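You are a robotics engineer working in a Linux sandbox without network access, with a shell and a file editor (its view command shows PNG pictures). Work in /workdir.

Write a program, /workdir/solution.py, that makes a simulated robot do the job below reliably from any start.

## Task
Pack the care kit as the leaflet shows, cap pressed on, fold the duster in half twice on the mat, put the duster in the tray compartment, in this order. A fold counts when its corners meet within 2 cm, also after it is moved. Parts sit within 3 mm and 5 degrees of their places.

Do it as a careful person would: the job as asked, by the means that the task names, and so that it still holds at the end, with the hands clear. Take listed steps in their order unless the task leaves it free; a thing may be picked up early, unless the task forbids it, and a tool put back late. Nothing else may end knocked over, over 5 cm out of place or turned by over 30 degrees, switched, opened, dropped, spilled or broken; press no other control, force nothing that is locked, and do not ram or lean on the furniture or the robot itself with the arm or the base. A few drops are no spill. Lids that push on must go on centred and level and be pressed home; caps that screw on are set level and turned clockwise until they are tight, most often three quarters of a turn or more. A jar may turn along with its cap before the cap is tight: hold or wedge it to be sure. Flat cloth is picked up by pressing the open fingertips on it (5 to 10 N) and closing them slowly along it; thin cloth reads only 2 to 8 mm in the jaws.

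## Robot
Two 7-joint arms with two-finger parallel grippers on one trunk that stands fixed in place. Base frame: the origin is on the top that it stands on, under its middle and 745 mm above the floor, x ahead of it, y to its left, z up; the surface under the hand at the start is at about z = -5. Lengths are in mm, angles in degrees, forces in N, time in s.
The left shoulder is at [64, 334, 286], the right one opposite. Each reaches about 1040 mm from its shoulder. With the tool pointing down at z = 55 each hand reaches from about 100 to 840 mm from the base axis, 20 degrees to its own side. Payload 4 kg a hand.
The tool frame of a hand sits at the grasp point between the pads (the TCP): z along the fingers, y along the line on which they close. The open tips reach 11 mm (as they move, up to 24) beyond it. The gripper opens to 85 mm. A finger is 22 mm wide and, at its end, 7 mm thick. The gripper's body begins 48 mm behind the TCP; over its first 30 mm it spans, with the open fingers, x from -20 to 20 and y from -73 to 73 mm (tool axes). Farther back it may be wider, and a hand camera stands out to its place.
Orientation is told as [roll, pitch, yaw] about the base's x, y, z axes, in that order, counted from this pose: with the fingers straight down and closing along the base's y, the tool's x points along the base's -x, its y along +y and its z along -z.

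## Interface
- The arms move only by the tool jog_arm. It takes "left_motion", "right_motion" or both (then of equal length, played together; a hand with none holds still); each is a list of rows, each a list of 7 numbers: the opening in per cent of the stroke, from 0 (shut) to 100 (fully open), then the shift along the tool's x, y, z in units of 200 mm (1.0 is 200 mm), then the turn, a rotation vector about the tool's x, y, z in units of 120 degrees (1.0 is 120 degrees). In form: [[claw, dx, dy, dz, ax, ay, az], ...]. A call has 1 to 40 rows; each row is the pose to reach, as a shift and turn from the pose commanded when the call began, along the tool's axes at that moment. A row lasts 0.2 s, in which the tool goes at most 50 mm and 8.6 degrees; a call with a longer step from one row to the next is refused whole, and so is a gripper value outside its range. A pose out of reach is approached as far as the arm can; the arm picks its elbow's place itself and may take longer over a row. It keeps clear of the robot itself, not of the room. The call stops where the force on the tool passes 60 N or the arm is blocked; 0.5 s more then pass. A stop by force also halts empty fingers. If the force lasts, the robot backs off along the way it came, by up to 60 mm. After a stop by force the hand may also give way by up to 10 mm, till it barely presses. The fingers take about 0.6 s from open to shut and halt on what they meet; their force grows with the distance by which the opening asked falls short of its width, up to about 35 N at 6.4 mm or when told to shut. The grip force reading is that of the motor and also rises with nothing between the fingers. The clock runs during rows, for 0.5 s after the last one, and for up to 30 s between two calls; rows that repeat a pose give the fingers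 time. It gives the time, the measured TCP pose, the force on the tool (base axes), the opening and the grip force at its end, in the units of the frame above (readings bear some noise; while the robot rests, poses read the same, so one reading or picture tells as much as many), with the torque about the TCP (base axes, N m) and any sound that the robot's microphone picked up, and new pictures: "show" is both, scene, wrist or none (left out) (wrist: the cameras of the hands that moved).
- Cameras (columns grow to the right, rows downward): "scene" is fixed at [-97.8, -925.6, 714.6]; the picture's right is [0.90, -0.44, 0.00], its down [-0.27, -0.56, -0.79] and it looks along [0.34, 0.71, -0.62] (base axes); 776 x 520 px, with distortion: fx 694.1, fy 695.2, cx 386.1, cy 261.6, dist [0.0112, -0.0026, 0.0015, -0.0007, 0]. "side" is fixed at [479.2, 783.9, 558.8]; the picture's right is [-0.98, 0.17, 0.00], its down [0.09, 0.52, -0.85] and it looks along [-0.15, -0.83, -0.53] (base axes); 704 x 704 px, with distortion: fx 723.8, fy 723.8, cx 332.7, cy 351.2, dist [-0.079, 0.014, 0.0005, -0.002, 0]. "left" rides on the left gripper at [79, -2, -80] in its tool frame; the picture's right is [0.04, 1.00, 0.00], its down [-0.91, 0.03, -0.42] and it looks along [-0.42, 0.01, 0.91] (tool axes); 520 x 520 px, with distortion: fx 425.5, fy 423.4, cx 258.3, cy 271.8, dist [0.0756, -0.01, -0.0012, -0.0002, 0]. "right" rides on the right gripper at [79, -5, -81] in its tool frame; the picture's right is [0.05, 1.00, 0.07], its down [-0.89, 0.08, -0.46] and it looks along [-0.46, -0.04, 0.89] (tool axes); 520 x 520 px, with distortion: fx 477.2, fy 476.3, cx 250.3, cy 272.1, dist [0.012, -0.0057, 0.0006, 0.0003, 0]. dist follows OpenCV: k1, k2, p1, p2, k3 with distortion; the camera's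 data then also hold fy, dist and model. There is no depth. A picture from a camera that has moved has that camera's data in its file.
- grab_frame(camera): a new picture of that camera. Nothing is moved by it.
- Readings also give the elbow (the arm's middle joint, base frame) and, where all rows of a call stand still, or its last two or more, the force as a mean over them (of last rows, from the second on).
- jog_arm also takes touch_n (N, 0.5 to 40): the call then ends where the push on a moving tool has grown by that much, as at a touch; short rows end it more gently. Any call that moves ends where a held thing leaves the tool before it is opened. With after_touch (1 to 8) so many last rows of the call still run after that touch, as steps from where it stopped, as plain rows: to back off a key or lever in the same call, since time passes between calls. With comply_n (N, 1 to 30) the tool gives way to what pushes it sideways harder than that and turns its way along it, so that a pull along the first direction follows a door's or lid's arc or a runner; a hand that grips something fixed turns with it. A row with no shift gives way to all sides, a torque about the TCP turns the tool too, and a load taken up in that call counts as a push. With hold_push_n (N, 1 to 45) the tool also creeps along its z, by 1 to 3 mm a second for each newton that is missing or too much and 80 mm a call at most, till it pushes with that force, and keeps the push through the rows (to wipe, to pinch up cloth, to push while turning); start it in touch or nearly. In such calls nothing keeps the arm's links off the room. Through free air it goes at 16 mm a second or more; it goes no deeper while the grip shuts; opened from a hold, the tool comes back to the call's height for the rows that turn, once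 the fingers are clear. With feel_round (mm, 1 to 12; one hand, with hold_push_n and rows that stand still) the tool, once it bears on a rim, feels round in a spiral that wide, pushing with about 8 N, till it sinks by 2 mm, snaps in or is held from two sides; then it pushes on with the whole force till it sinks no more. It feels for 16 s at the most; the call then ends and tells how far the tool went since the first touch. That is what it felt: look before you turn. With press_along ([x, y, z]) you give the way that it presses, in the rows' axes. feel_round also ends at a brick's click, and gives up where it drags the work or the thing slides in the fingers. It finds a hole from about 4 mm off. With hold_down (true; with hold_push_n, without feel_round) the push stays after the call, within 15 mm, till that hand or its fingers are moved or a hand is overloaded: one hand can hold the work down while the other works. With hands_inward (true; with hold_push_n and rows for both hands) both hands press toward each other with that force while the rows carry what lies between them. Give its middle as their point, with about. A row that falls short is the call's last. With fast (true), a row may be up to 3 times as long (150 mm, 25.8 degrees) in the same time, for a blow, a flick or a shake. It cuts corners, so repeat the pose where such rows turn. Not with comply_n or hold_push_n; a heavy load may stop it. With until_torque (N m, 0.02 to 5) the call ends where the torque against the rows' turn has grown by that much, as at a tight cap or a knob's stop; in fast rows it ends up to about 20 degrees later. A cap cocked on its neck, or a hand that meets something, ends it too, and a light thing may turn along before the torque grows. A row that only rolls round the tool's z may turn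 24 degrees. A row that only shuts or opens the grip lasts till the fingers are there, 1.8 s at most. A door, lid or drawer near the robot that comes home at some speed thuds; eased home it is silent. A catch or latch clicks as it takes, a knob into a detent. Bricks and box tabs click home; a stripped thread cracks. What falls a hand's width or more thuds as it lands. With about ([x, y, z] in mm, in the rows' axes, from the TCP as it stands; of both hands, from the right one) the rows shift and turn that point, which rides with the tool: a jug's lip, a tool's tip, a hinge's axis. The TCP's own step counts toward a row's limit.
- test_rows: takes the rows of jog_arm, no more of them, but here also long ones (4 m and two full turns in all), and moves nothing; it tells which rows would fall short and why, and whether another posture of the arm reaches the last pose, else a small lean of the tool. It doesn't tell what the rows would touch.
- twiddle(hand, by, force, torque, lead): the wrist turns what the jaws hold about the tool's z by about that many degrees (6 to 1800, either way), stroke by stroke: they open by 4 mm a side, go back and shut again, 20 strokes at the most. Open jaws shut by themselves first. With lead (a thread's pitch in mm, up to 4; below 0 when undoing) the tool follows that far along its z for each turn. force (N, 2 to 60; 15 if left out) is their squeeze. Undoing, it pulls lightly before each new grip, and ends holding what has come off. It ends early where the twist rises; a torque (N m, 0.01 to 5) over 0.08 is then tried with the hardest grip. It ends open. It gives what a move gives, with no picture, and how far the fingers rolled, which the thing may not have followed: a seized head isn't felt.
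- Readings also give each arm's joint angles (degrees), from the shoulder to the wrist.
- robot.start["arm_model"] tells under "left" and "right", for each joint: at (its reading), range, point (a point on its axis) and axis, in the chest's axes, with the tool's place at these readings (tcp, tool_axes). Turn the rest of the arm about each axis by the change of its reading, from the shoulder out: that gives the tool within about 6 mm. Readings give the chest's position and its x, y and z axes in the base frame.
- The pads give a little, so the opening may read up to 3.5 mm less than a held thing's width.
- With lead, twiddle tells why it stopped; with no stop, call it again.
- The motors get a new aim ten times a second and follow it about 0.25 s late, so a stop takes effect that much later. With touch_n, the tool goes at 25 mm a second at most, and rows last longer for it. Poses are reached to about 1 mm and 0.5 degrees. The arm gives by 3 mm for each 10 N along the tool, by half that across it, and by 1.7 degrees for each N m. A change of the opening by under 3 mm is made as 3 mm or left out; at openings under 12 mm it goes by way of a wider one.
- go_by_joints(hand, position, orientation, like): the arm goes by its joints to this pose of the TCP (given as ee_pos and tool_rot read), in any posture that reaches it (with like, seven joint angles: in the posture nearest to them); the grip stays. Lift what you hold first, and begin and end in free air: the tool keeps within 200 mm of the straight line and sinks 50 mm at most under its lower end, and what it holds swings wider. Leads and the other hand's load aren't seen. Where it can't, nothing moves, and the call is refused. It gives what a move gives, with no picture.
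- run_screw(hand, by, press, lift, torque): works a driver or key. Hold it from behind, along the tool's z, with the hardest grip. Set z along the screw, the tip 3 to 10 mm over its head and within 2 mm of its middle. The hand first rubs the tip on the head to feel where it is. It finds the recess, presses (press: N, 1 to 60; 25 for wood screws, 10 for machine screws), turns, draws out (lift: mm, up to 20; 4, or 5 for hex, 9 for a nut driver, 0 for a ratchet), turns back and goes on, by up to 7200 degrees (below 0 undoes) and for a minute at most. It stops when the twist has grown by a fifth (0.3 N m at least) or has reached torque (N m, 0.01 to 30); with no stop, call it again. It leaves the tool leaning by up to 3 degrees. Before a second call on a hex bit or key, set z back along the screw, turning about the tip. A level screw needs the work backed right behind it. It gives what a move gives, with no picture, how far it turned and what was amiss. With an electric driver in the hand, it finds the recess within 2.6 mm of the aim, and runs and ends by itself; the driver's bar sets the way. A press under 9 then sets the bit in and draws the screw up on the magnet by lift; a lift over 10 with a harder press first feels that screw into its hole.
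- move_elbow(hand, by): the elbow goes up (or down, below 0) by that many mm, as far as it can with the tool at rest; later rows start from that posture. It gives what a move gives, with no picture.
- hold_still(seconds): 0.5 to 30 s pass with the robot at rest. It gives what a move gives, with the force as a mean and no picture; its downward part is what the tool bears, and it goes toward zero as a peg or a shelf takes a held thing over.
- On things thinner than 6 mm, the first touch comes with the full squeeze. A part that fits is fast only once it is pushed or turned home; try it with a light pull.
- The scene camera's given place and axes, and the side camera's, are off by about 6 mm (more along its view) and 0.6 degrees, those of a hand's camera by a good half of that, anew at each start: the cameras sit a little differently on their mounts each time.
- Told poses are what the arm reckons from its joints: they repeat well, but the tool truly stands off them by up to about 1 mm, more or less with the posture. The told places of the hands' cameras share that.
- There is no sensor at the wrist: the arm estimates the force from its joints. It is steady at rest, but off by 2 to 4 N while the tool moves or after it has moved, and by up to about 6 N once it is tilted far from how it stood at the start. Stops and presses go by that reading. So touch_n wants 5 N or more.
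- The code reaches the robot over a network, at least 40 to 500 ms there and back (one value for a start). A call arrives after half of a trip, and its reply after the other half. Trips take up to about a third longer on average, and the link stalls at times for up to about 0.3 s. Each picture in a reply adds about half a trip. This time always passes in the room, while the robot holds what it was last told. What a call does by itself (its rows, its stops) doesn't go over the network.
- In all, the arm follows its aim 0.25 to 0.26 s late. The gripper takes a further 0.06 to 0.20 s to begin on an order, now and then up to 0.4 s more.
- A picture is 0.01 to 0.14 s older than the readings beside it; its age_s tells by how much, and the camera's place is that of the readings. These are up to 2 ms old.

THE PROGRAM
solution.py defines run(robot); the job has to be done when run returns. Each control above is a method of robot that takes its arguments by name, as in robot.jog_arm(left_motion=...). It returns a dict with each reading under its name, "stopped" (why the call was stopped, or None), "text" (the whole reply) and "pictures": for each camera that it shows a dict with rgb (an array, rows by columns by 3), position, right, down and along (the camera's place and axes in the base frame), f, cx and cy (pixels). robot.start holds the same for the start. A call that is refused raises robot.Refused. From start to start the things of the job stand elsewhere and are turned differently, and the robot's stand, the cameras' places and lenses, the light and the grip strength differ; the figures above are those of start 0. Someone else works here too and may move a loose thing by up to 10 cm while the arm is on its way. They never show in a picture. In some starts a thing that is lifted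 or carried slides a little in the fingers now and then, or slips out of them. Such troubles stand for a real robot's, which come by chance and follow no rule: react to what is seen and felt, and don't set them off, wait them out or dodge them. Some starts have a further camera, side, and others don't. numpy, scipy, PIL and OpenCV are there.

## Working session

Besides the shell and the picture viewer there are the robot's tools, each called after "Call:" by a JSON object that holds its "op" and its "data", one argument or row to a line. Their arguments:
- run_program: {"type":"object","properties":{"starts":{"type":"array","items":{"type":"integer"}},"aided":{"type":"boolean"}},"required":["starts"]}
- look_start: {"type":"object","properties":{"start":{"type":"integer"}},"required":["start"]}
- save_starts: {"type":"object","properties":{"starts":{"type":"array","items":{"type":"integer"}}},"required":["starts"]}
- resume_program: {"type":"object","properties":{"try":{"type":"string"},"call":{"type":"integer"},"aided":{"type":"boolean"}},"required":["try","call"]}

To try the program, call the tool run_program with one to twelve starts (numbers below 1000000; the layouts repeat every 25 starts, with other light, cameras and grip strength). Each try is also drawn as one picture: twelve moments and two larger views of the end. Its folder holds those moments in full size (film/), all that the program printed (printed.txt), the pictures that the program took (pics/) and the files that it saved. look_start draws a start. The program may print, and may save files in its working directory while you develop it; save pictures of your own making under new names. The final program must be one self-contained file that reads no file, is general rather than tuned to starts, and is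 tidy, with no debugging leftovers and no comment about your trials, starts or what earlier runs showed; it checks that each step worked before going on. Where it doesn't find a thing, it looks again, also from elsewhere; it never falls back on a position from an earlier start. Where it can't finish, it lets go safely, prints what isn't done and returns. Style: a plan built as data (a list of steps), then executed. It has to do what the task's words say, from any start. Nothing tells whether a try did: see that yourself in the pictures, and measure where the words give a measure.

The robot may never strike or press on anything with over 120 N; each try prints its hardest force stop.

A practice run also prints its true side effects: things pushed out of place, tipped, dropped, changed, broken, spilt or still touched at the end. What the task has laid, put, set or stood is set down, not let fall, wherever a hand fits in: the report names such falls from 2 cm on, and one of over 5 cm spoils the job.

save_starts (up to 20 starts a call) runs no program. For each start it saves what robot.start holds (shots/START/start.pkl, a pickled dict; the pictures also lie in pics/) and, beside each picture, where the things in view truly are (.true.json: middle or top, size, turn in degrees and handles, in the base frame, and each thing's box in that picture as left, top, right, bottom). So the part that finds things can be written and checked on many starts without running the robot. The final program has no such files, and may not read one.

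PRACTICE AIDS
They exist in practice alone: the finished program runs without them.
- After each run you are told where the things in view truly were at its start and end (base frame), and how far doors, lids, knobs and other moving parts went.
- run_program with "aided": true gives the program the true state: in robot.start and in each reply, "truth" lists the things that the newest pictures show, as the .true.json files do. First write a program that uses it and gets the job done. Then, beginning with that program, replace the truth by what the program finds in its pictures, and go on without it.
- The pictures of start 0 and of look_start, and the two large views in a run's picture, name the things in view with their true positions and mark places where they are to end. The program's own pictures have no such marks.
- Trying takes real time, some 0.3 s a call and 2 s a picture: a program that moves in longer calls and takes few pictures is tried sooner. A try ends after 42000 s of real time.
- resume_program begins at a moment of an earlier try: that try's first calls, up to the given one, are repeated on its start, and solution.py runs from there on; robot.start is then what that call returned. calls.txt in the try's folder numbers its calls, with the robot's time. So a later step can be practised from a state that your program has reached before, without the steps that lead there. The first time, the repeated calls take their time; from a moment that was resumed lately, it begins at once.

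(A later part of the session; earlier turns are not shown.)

Call:
{"op": "run_program", "data": {
  "starts": [417,520,522,523,500,501,502,503,504,505,506,507]
}}

```text
start 417: the program ran to its end; ended at 1412 s after 651 calls; force stops 0; side effects: none; picture: runs/122_start417/film.png
truly, at the start (base frame, mm): small wax tin middle [362.0, -279.0, 13.0], turned -70.0 degrees; cork block middle [126.0, -159.0, 16.0], turned 98.0 degrees; oil bottle middle [475.0, -290.0, 41.0], turned -133.0 degrees; wax brush middle [374.0, -348.0, 48.0], turned -86.0 degrees; beech wax stick middle [274.0, -355.0, 33.0], turned -86.0 degrees; walnut wax stick middle [423.0, -345.0, 33.0], turned -86.0 degrees; white wax stick middle [324.0, -352.0, 33.0], turned -86.0 degrees; bottle cap middle [318.0, -412.0, 7.0], turned 109.0 degrees; duster middle [370.0, 222.0, 3.0], its own corners [[208.0, 327.0, 2.0], [260.0, 62.0, 2.0], [533.0, 115.0, 2.0], [480.0, 381.0, 2.0]], 99% lying open; mat top [361.0, 202.0, 2.0], turned -86.0 degrees; tray compartment top [451.0, -114.0, 5.0], turned -82.0 degrees; leaflet middle [662.0, 32.0, 131.0], turned -87.0 degrees; wooden tray middle [381.0, -124.0, 14.0], turned -82.0 degrees
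truly, at the end (base frame, mm): small wax tin middle [307.0, -74.0, 29.0], turned -80.0 degrees; cork block middle [326.0, -135.0, 28.0], turned 99.0 degrees; oil bottle middle [332.0, -198.0, 47.0], turned 111.0 degrees; wax brush middle [243.0, -75.0, 50.0], turned -20.0 degrees; beech wax stick middle [250.0, -120.0, 35.0], turned -33.0 degrees; walnut wax stick middle [256.0, -165.0, 35.0], turned -32.0 degrees; white wax stick middle [263.0, -212.0, 35.0], turned -51.0 degrees; bottle cap middle [332.0, -198.0, 87.0], turned -163.0 degrees; duster middle [449.0, -107.0, 8.0], its own corners [[376.0, -52.0, 6.0], [376.0, -46.0, 7.0], [377.0, -48.0, 8.0], [376.0, -57.0, 5.0]], 26% lying open; mat top [361.0, 202.0, 2.0], turned -86.0 degrees; tray compartment top [451.0, -114.0, 5.0], turned -82.0 degrees
pack the oil bottle: the right arm was stopped: stopped in row 5 (right hand): the held thing left the tool; the commanded pose is now the measured one
pack the beech wax stick: the right arm was stopped: stopped in row 15 (right hand): the held thing left the tool; the commanded pose is now the measured one

start 520: the program ran to its end; ended at 1009 s after 532 calls; force stops 0; side effects: none; picture: runs/122_start520/film.png
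truly, at the start (base frame, mm): small wax tin middle [272.0, -472.0, 4.0], turned -143.0 degrees; cork block middle [405.0, -263.0, 7.0], turned -45.0 degrees; oil bottle middle [399.0, -445.0, 32.0], turned -25.0 degrees; wax brush middle [376.0, -353.0, 39.0], turned -84.0 degrees; beech wax stick middle [425.0, -348.0, 24.0], turned -84.0 degrees; walnut wax stick middle [326.0, -358.0, 24.0], turned -84.0 degrees; white wax stick middle [276.0, -363.0, 24.0], turned -84.0 degrees; bottle cap middle [543.0, -299.0, -1.0], turned -84.0 degrees; duster middle [355.0, 232.0, -5.0], its own corners [[191.0, 334.0, -6.0], [248.0, 70.0, -6.0], [520.0, 128.0, -6.0], [463.0, 393.0, -6.0]], 99% lying open; mat top [347.0, 197.0, -7.0], turned -84.0 degrees; tray compartment top [452.0, -106.0, -4.0], turned -79.0 degrees; wooden tray middle [383.0, -119.0, 5.0], turned -79.0 degrees; leaflet middle [659.0, 22.0, 123.0], turned -84.0 degrees
truly, at the end (base frame, mm): small wax tin middle [307.0, -72.0, 20.0], turned -64.0 degrees; cork block middle [328.0, -132.0, 19.0], turned 101.0 degrees; oil bottle middle [337.0, -195.0, 38.0], turned 57.0 degrees; wax brush middle [242.0, -76.0, 41.0], turned -19.0 degrees; beech wax stick middle [252.0, -121.0, 26.0], turned -29.0 degrees; walnut wax stick middle [260.0, -165.0, 26.0], turned -29.0 degrees; white wax stick middle [268.0, -211.0, 26.0], turned -49.0 degrees; bottle cap middle [337.0, -195.0, 77.0], turned -46.0 degrees; duster middle [453.0, -97.0, -1.0], its own corners [[383.0, -37.0, -2.0], [383.0, -35.0, -1.0], [382.0, -35.0, 0.0], [384.0, -42.0, -3.0]], 26% lying open; mat top [347.0, 197.0, -7.0], turned -84.0 degrees; tray compartment top [452.0, -106.0, -4.0], turned -79.0 degrees

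start 522: the program ran to its end; ended at 1085 s after 518 calls; force stops 0; side effects: none; picture: runs/122_start522/film.png
truly, at the start (base frame, mm): small wax tin middle [257.0, -474.0, 6.0], turned 94.0 degrees; cork block middle [161.0, -447.0, 9.0], turned -70.0 degrees; oil bottle middle [505.0, -412.0, 34.0], turned -172.0 degrees; wax brush middle [408.0, -394.0, 41.0], turned -84.0 degrees; beech wax stick middle [308.0, -405.0, 26.0], turned -84.0 degrees; walnut wax stick middle [358.0, -400.0, 26.0], turned -84.0 degrees; white wax stick middle [258.0, -411.0, 26.0], turned -84.0 degrees; bottle cap middle [509.0, -340.0, 1.0], turned 48.0 degrees; duster middle [331.0, 184.0, -4.0], its own corners [[165.0, 284.0, -4.0], [226.0, 20.0, -4.0], [496.0, 82.0, -4.0], [436.0, 346.0, -4.0]], 99% lying open; mat top [322.0, 150.0, -5.0], turned -84.0 degrees; tray compartment top [426.0, -149.0, -2.0], turned -79.0 degrees; leaflet middle [637.0, -22.0, 125.0], turned -84.0 degrees; wooden tray middle [357.0, -163.0, 7.0], turned -79.0 degrees
truly, at the end (base frame, mm): small wax tin middle [281.0, -118.0, 22.0], turned -166.0 degrees; cork block middle [302.0, -177.0, 21.0], turned 101.0 degrees; oil bottle middle [311.0, -239.0, 40.0], turned -101.0 degrees; wax brush middle [216.0, -121.0, 43.0], turned -9.0 degrees; beech wax stick middle [225.0, -166.0, 28.0], turned -18.0 degrees; walnut wax stick middle [234.0, -211.0, 28.0], turned -48.0 degrees; white wax stick middle [243.0, -256.0, 28.0], turned -38.0 degrees; bottle cap middle [311.0, -239.0, 79.0], turned 101.0 degrees; duster middle [424.0, -142.0, 1.0], its own corners [[349.0, -85.0, 0.0], [350.0, -84.0, 0.0], [350.0, -84.0, 1.0], [350.0, -95.0, -1.0]], 27% lying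 open; mat top [322.0, 150.0, -5.0], turned -84.0 degrees; tray compartment top [426.0, -149.0, -2.0], turned -79.0 degrees

start 523: the program ran to its end; ended at 954 s after 506 calls; force stops 0; side effects: none; picture: runs/122_start523/film.png
truly, at the start (base frame, mm): small wax tin middle [323.0, -269.0, 5.0], turned -74.0 degrees; cork block middle [478.0, -354.0, 8.0], turned -57.0 degrees; oil bottle middle [193.0, -392.0, 33.0], turned -46.0 degrees; wax brush middle [233.0, -327.0, 40.0], turned -94.0 degrees; beech wax stick middle [283.0, -330.0, 25.0], turned -94.0 degrees; walnut wax stick middle [183.0, -324.0, 25.0], turned -94.0 degrees; white wax stick middle [333.0, -334.0, 25.0], turned -94.0 degrees; bottle cap middle [95.0, -235.0, -1.0], turned -36.0 degrees; duster middle [355.0, 242.0, -5.0], its own corners [[211.0, 371.0, -6.0], [222.0, 101.0, -6.0], [499.0, 111.0, -6.0], [489.0, 382.0, -6.0]], 99% lying open; mat top [343.0, 217.0, -6.0], turned -94.0 degrees; tray compartment top [394.0, -112.0, -3.0], turned -88.0 degrees; leaflet middle [623.0, -7.0, 123.0], turned -94.0 degrees; wooden tray middle [324.0, -115.0, 6.0], turned -88.0 degrees
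truly, at the end (base frame, mm): small wax tin middle [256.0, -58.0, 21.0], turned -83.0 degrees; cork block middle [268.0, -120.0, 20.0], turned 92.0 degrees; oil bottle middle [266.0, -183.0, 39.0], turned 37.0 degrees; wax brush middle [192.0, -51.0, 42.0], turned -27.0 degrees; beech wax stick middle [194.0, -97.0, 27.0], turned -28.0 degrees; walnut wax stick middle [195.0, -143.0, 27.0], turned -138.0 degrees; white wax stick middle [197.0, -189.0, 27.0], turned -47.0 degrees; bottle cap middle [266.0, -183.0, 77.0], turned -65.0 degrees; duster middle [393.0, -107.0, 0.0], its own corners [[328.0, -42.0, -2.0], [327.0, -40.0, -1.0], [326.0, -39.0, 0.0], [329.0, -47.0, -3.0]], 27% lying open; mat top [343.0, 217.0, -6.0], turned -94.0 degrees; tray compartment top [394.0, -112.0, -3.0], turned -88.0 degrees

start 500: the program ran to its end; ended at 941 s after 495 calls; force stops 0; side effects: none; picture: runs/122_start500/film.png
truly, at the start (base frame, mm): small wax tin middle [188.0, -312.0, 9.0], turned 12.0 degrees; cork block middle [263.0, -353.0, 12.0], turned -151.0 degrees; oil bottle middle [489.0, -401.0, 37.0], turned 14.0 degrees; wax brush middle [296.0, -426.0, 44.0], turned -85.0 degrees; beech wax stick middle [396.0, -418.0, 29.0], turned -85.0 degrees; walnut wax stick middle [446.0, -413.0, 29.0], turned -85.0 degrees; white wax stick middle [346.0, -422.0, 29.0], turned -85.0 degrees; bottle cap middle [341.0, -558.0, 4.0], turned 50.0 degrees; duster middle [384.0, 146.0, 0.0], its own corners [[222.0, 251.0, -1.0], [274.0, -15.0, -1.0], [547.0, 39.0, -1.0], [495.0, 305.0, -1.0]], 99% lying open; mat top [373.0, 133.0, -2.0], turned -85.0 degrees; tray compartment top [469.0, -161.0, 1.0], turned -82.0 degrees; wooden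 tray middle [400.0, -171.0, 10.0], turned -82.0 degrees; leaflet middle [680.0, -34.0, 128.0], turned -85.0 degrees
truly, at the end (base frame, mm): small wax tin middle [327.0, -121.0, 25.0], turned 41.0 degrees; cork block middle [345.0, -182.0, 24.0], turned -82.0 degrees; oil bottle middle [351.0, -245.0, 43.0], turned 82.0 degrees; wax brush middle [262.0, -121.0, 46.0], turned -11.0 degrees; beech wax stick middle [269.0, -167.0, 31.0], turned -22.0 degrees; walnut wax stick middle [275.0, -212.0, 31.0], turned -53.0 degrees; white wax stick middle [281.0, -258.0, 31.0], turned -52.0 degrees; bottle cap middle [351.0, -245.0, 82.0], turned 108.0 degrees; duster middle [467.0, -155.0, 4.0], its own corners [[396.0, -95.0, 2.0], [397.0, -94.0, 3.0], [396.0, -95.0, 3.0], [396.0, -104.0, 2.0]], 26% lying open; mat top [373.0, 133.0, -2.0], turned -85.0 degrees; tray compartment top [470.0, -162.0, 1.0], turned -82.0 degrees

start 501: the program ran to its end; ended at 1197 s after 530 calls; force stops 0; side effects: none; picture: runs/122_start501/film.png
truly, at the start (base frame, mm): small wax tin middle [361.0, -411.0, 13.0], turned 154.0 degrees; cork block middle [204.0, -286.0, 16.0], turned -180.0 degrees; oil bottle middle [379.0, -287.0, 41.0], turned -136.0 degrees; wax brush middle [241.0, -361.0, 48.0], turned -92.0 degrees; beech wax stick middle [391.0, -367.0, 33.0], turned -92.0 degrees; walnut wax stick middle [341.0, -365.0, 33.0], turned -92.0 degrees; white wax stick middle [291.0, -363.0, 33.0], turned -92.0 degrees; bottle cap middle [134.0, -371.0, 8.0], turned -102.0 degrees; duster middle [373.0, 199.0, 3.0], its own corners [[228.0, 327.0, 3.0], [240.0, 57.0, 3.0], [518.0, 69.0, 3.0], [506.0, 340.0, 3.0]], 99% lying open;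 mat top [386.0, 184.0, 2.0], turned -92.0 degrees; tray compartment top [447.0, -146.0, 5.0], turned -93.0 degrees; leaflet middle [667.0, -21.0, 132.0], turned -92.0 degrees; wooden tray middle [378.0, -143.0, 14.0], turned -93.0 degrees
truly, at the end (base frame, mm): small wax tin middle [315.0, -79.0, 29.0], turned -71.0 degrees; cork block middle [321.0, -142.0, 28.0], turned -93.0 degrees; oil bottle middle [314.0, -206.0, 47.0], turned -99.0 degrees; wax brush middle [251.0, -67.0, 50.0], turned -23.0 degrees; beech wax stick middle [249.0, -113.0, 35.0], turned -43.0 degrees; walnut wax stick middle [246.0, -158.0, 35.0], turned -33.0 degrees; white wax stick middle [244.0, -205.0, 35.0], turned -43.0 degrees; bottle cap middle [314.0, -206.0, 86.0], turned -15.0 degrees; duster middle [446.0, -145.0, 8.0], its own corners [[387.0, -73.0, 6.0], [387.0, -72.0, 7.0], [386.0, -73.0, 8.0], [386.0, -78.0, 6.0]], 26% lying open; mat top [386.0, 184.0, 2.0], turned -92.0 degrees; tray compartment top [447.0, -146.0, 5.0], turned -93.0 degrees

start 502: the program ran to its end; ended at 1372 s after 636 calls; force stops 0; side effects: none; picture: runs/122_start502/film.png
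truly, at the start (base frame, mm): small wax tin middle [345.0, -414.0, 9.0], turned 54.0 degrees; cork block middle [473.0, -327.0, 12.0], turned -104.0 degrees; oil bottle middle [171.0, -362.0, 37.0], turned 139.0 degrees; wax brush middle [299.0, -345.0, 44.0], turned -90.0 degrees; beech wax stick middle [349.0, -345.0, 29.0], turned -90.0 degrees; walnut wax stick middle [249.0, -345.0, 29.0], turned -90.0 degrees; white wax stick middle [399.0, -345.0, 29.0], turned -90.0 degrees; bottle cap middle [255.0, -433.0, 4.0], turned -122.0 degrees; duster middle [385.0, 226.0, 0.0], its own corners [[237.0, 350.0, -1.0], [257.0, 80.0, -1.0], [534.0, 101.0, -1.0], [514.0, 371.0, -1.0]], 99% lying open; mat top [374.0, 205.0, -2.0], turned -90.0 degrees; tray compartment top [446.0, -110.0, 1.0], turned -92.0 degrees; leaflet middle [660.0, 20.0, 128.0], turned -91.0 degrees; wooden tray middle [376.0, -107.0, 10.0], turned -92.0 degrees
truly, at the end (base frame, mm): small wax tin middle [313.0, -44.0, 25.0], turned 154.0 degrees; cork block middle [320.0, -107.0, 24.0], turned -92.0 degrees; oil bottle middle [314.0, -170.0, 43.0], turned -152.0 degrees; wax brush middle [249.0, -33.0, 46.0], turned -32.0 degrees; beech wax stick middle [248.0, -78.0, 31.0], turned -21.0 degrees; walnut wax stick middle [246.0, -124.0, 31.0], turned -32.0 degrees; white wax stick middle [244.0, -170.0, 31.0], turned -53.0 degrees; bottle cap middle [314.0, -170.0, 82.0], turned 69.0 degrees; duster middle [445.0, -103.0, 4.0], its own corners [[384.0, -32.0, 2.0], [385.0, -30.0, 3.0], [385.0, -31.0, 4.0], [383.0, -43.0, 2.0]], 27% lying open; mat top [374.0, 205.0, -2.0], turned -90.0 degrees; tray compartment top [446.0, -110.0, 1.0], turned -92.0 degrees
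pack the bottle cap: the right arm was stopped: stopped in row 1 (right hand): the held thing left the tool; the commanded pose is now the measured one

start 503: the program ran to its end; ended at 848 s after 484 calls; force stops 0; side effects: none; picture: runs/122_start503/film.png
truly, at the start (base frame, mm): small wax tin middle [232.0, -447.0, 11.0], turned 121.0 degrees; cork block middle [536.0, -396.0, 14.0], turned 16.0 degrees; oil bottle middle [305.0, -275.0, 39.0], turned -171.0 degrees; wax brush middle [423.0, -360.0, 46.0], turned -83.0 degrees; beech wax stick middle [274.0, -377.0, 31.0], turned -83.0 degrees; walnut wax stick middle [373.0, -365.0, 31.0], turned -83.0 degrees; white wax stick middle [323.0, -371.0, 31.0], turned -83.0 degrees; bottle cap middle [156.0, -240.0, 6.0], turned 165.0 degrees; duster middle [333.0, 204.0, 1.0], its own corners [[160.0, 289.0, 1.0], [243.0, 32.0, 1.0], [507.0, 117.0, 1.0], [424.0, 375.0, 1.0]], 99% lying open; mat top [333.0, 184.0, 0.0], turned -83.0 degrees; tray compartment top [448.0, -114.0, 3.0], turned -80.0 degrees; leaflet middle [649.0, 14.0, 130.0], turned -83.0 degrees; wooden tray middle [379.0, -126.0, 12.0], turned -80.0 degrees
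truly, at the end (base frame, mm): small wax tin middle [304.0, -77.0, 27.0], turned -130.0 degrees; cork block middle [324.0, -139.0, 26.0], turned 100.0 degrees; oil bottle middle [331.0, -201.0, 45.0], turned -121.0 degrees; wax brush middle [239.0, -80.0, 48.0], turned -20.0 degrees; beech wax stick middle [247.0, -124.0, 33.0], turned -20.0 degrees; walnut wax stick middle [255.0, -170.0, 33.0], turned -30.0 degrees; white wax stick middle [262.0, -216.0, 33.0], turned -40.0 degrees; bottle cap middle [331.0, -201.0, 84.0], turned 156.0 degrees; duster middle [446.0, -107.0, 6.0], its own corners [[373.0, -48.0, 4.0], [374.0, -48.0, 5.0], [374.0, -48.0, 6.0], [374.0, -58.0, 4.0]], 26% lying open; mat top [333.0, 184.0, 0.0], turned -83.0 degrees; tray compartment top [448.0, -114.0, 3.0], turned -80.0 degrees

start 504: the program ran to its end; ended at 877 s after 509 calls; force stops 0; side effects: none; picture: runs/122_start504/film.png
truly, at the start (base frame, mm): small wax tin middle [421.0, -529.0, 5.0], turned 125.0 degrees; cork block middle [170.0, -346.0, 8.0], turned 2.0 degrees; oil bottle middle [520.0, -362.0, 33.0], turned 131.0 degrees; wax brush middle [351.0, -398.0, 40.0], turned -86.0 degrees; beech wax stick middle [401.0, -395.0, 25.0], turned -86.0 degrees; walnut wax stick middle [301.0, -402.0, 25.0], turned -86.0 degrees; white wax stick middle [251.0, -405.0, 25.0], turned -86.0 degrees; bottle cap middle [361.0, -294.0, -1.0], turned -158.0 degrees; duster middle [326.0, 177.0, -5.0], its own corners [[166.0, 286.0, -6.0], [212.0, 20.0, -6.0], [486.0, 67.0, -6.0], [439.0, 334.0, -6.0]], 99% lying open; mat top [338.0, 152.0, -6.0], turned -86.0 degrees; tray compartment top [425.0, -162.0, -3.0], turned -86.0 degrees;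 leaflet middle [636.0, -44.0, 123.0], turned -88.0 degrees; wooden tray middle [355.0, -167.0, 6.0], turned -86.0 degrees
truly, at the end (base frame, mm): small wax tin middle [284.0, -111.0, 21.0], turned -162.0 degrees; cork block middle [299.0, -174.0, 20.0], turned 94.0 degrees; oil bottle middle [299.0, -237.0, 39.0], turned -175.0 degrees; wax brush middle [220.0, -107.0, 42.0], turned -16.0 degrees; beech wax stick middle [224.0, -154.0, 27.0], turned -36.0 degrees; walnut wax stick middle [227.0, -199.0, 27.0], turned -26.0 degrees; white wax stick middle [229.0, -245.0, 27.0], turned -36.0 degrees; bottle cap middle [299.0, -237.0, 77.0], turned 136.0 degrees; duster middle [425.0, -155.0, 0.0], its own corners [[359.0, -89.0, -2.0], [360.0, -88.0, -1.0], [359.0, -88.0, 0.0], [357.0, -100.0, -3.0]], 27% lying open; mat top [338.0, 152.0, -6.0], turned -86.0 degrees; tray compartment top [425.0, -162.0, -3.0], turned -86.0 degrees

start 505: the program ran to its end; ended at 948 s after 503 calls; force stops 0; side effects: none; picture: runs/122_start505/film.png
truly, at the start (base frame, mm): small wax tin middle [502.0, -208.0, 12.0], turned 178.0 degrees; cork block middle [349.0, -372.0, 15.0], turned -129.0 degrees; oil bottle middle [574.0, -225.0, 40.0], turned 164.0 degrees; wax brush middle [331.0, -317.0, 47.0], turned -84.0 degrees; beech wax stick middle [381.0, -312.0, 32.0], turned -84.0 degrees; walnut wax stick middle [282.0, -322.0, 32.0], turned -84.0 degrees; white wax stick middle [431.0, -306.0, 32.0], turned -84.0 degrees; bottle cap middle [258.0, -371.0, 6.0], turned 93.0 degrees; duster middle [331.0, 259.0, 2.0], its own corners [[161.0, 352.0, 1.0], [233.0, 91.0, 1.0], [501.0, 165.0, 1.0], [429.0, 427.0, 1.0]], 99% lying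 open; mat top [346.0, 238.0, 1.0], turned -84.0 degrees; tray compartment top [446.0, -64.0, 4.0], turned -81.0 degrees; leaflet middle [660.0, 66.0, 131.0], turned -84.0 degrees; wooden tray middle [377.0, -75.0, 13.0], turned -81.0 degrees
truly, at the end (base frame, mm): small wax tin middle [302.0, -26.0, 28.0], turned -84.0 degrees; cork block middle [321.0, -87.0, 27.0], turned 99.0 degrees; oil bottle middle [328.0, -150.0, 46.0], turned -147.0 degrees; wax brush middle [238.0, -27.0, 49.0], turned -31.0 degrees; beech wax stick middle [245.0, -72.0, 34.0], turned -31.0 degrees; walnut wax stick middle [252.0, -117.0, 34.0], turned -41.0 degrees; white wax stick middle [258.0, -164.0, 34.0], turned -51.0 degrees; bottle cap middle [328.0, -150.0, 85.0], turned -148.0 degrees; duster middle [448.0, -58.0, 7.0], its own corners [[377.0, -3.0, 5.0], [377.0, 5.0, 6.0], [378.0, 4.0, 7.0], [378.0, -5.0, 4.0]], 25% lying open; mat top [346.0, 238.0, 1.0], turned -84.0 degrees; tray compartment top [446.0, -65.0, 4.0], turned -81.0 degrees

start 506: the program ran to its end; ended at 1003 s after 471 calls; force stops 0; side effects: none; picture: runs/122_start506/film.png
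truly, at the start (base frame, mm): small wax tin middle [122.0, -623.0, 7.0], turned -41.0 degrees; cork block middle [447.0, -633.0, 10.0], turned -60.0 degrees; oil bottle middle [256.0, -679.0, 35.0], turned -60.0 degrees; wax brush middle [382.0, -582.0, 42.0], turned -92.0 degrees; beech wax stick middle [232.0, -578.0, 27.0], turned -92.0 degrees; walnut wax stick middle [332.0, -581.0, 27.0], turned -92.0 degrees; white wax stick middle [282.0, -579.0, 27.0], turned -92.0 degrees; bottle cap middle [562.0, -585.0, 2.0], turned 167.0 degrees; duster middle [356.0, -42.0, -2.0], its own corners [[204.0, 78.0, -3.0], [231.0, -191.0, -3.0], [507.0, -164.0, -3.0], [481.0, 106.0, -3.0]], 99% lying open; mat top [375.0, -32.0, -4.0], turned -92.0 degrees; tray compartment top [432.0, -382.0, -1.0], turned -93.0 degrees; wooden tray middle [362.0, -378.0, 8.0], turned -93.0 degrees; leaflet middle [662.0, -246.0, 126.0], turned -92.0 degrees
truly, at the end (base frame, mm): small wax tin middle [300.0, -314.0, 23.0], turned 43.0 degrees; cork block middle [306.0, -378.0, 22.0], turned -93.0 degrees; oil bottle middle [298.0, -441.0, 41.0], turned -64.0 degrees; wax brush middle [236.0, -302.0, 44.0], turned -15.0 degrees; beech wax stick middle [234.0, -348.0, 29.0], turned -44.0 degrees; walnut wax stick middle [232.0, -394.0, 29.0], turned -94.0 degrees; white wax stick middle [229.0, -439.0, 29.0], turned -84.0 degrees; bottle cap middle [298.0, -441.0, 80.0], turned 173.0 degrees; duster middle [435.0, -377.0, 2.0], its own corners [[378.0, -304.0, 1.0], [378.0, -303.0, 2.0], [377.0, -302.0, 3.0], [378.0, -312.0, 0.0]], 27% lying open; mat top [375.0, -32.0, -4.0], turned -92.0 degrees; tray compartment top [432.0, -382.0, -1.0], turned -93.0 degrees

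start 507: the program ran to its end; ended at 1063 s after 508 calls; force stops 0; side effects: none; picture: runs/122_start507/film.png
truly, at the start (base frame, mm): small wax tin middle [237.0, -485.0, 5.0], turned 178.0 degrees; cork block middle [140.0, -407.0, 8.0], turned 171.0 degrees; oil bottle middle [282.0, -328.0, 33.0], turned 82.0 degrees; wax brush middle [314.0, -399.0, 40.0], turned -84.0 degrees; beech wax stick middle [264.0, -404.0, 25.0], turned -84.0 degrees; walnut wax stick middle [414.0, -389.0, 25.0], turned -84.0 degrees; white wax stick middle [364.0, -394.0, 25.0], turned -84.0 degrees; bottle cap middle [396.0, -294.0, 0.0], turned 71.0 degrees; duster middle [328.0, 136.0, -5.0], its own corners [[173.0, 252.0, -5.0], [208.0, -17.0, -5.0], [483.0, 19.0, -5.0], [449.0, 288.0, -5.0]], 100% lying open; mat top [332.0, 156.0, -6.0], turned -84.0 degrees; tray compartment top [429.0, -149.0, -3.0], turned -85.0 degrees; leaflet middle [645.0, -18.0, 124.0], turned -84.0 degrees; wooden tray middle [359.0, -155.0, 6.0], turned -85.0 degrees
truly, at the end (base frame, mm): small wax tin middle [289.0, -101.0, 21.0], turned -101.0 degrees; cork block middle [303.0, -162.0, 20.0], turned -85.0 degrees; oil bottle middle [305.0, -226.0, 39.0], turned 153.0 degrees; wax brush middle [224.0, -97.0, 42.0], turned -25.0 degrees; beech wax stick middle [228.0, -143.0, 27.0], turned -25.0 degrees; walnut wax stick middle [231.0, -188.0, 27.0], turned -26.0 degrees; white wax stick middle [236.0, -234.0, 27.0], turned -45.0 degrees; bottle cap middle [305.0, -226.0, 78.0], turned 37.0 degrees; duster middle [427.0, -139.0, 0.0], its own corners [[358.0, -77.0, -2.0], [357.0, -76.0, -1.0], [357.0, -76.0, 0.0], [357.0, -86.0, -2.0]], 26% lying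 open; mat top [332.0, 156.0, -6.0], turned -84.0 degrees; tray compartment top [429.0, -149.0, -3.0], turned -85.0 degrees
```

```bash
cd /workdir && for d in runs/122_*; do echo $d; cut -c1-150 $d/printed.txt; done
```

```text
runs/122_start417
pack the oil bottle: the right arm was stopped: stopped in row 5 (right hand): the held thing left the tool; the commanded pose is now the measured on
pack the beech wax stick: the right arm was stopped: stopped in row 15 (right hand): the held thing left the tool; the commanded pose is now the measu
runs/122_start500
runs/122_start501
runs/122_start502
pack the bottle cap: the right arm was stopped: stopped in row 1 (right hand): the held thing left the tool; the commanded pose is now the measured on
runs/122_start503
runs/122_start504
runs/122_start505
runs/122_start506
runs/122_start507
runs/122_start520
runs/122_start522
runs/122_start523
```

```bash
cd /workdir && cat src/[a-z]_*.py | cmp - solution.py && echo same && wc -l solution.py && python3 lint.py x; ls runs | tail -15
```

```text
same
1973 solution.py
unused {'run', '__doc__'}
long []
121_start426
121_start427
121_start428
122_start417
122_start500
122_start501
122_start502
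122_start503
122_start504
122_start505
122_start506
122_start507
122_start520
122_start522
122_start523
```

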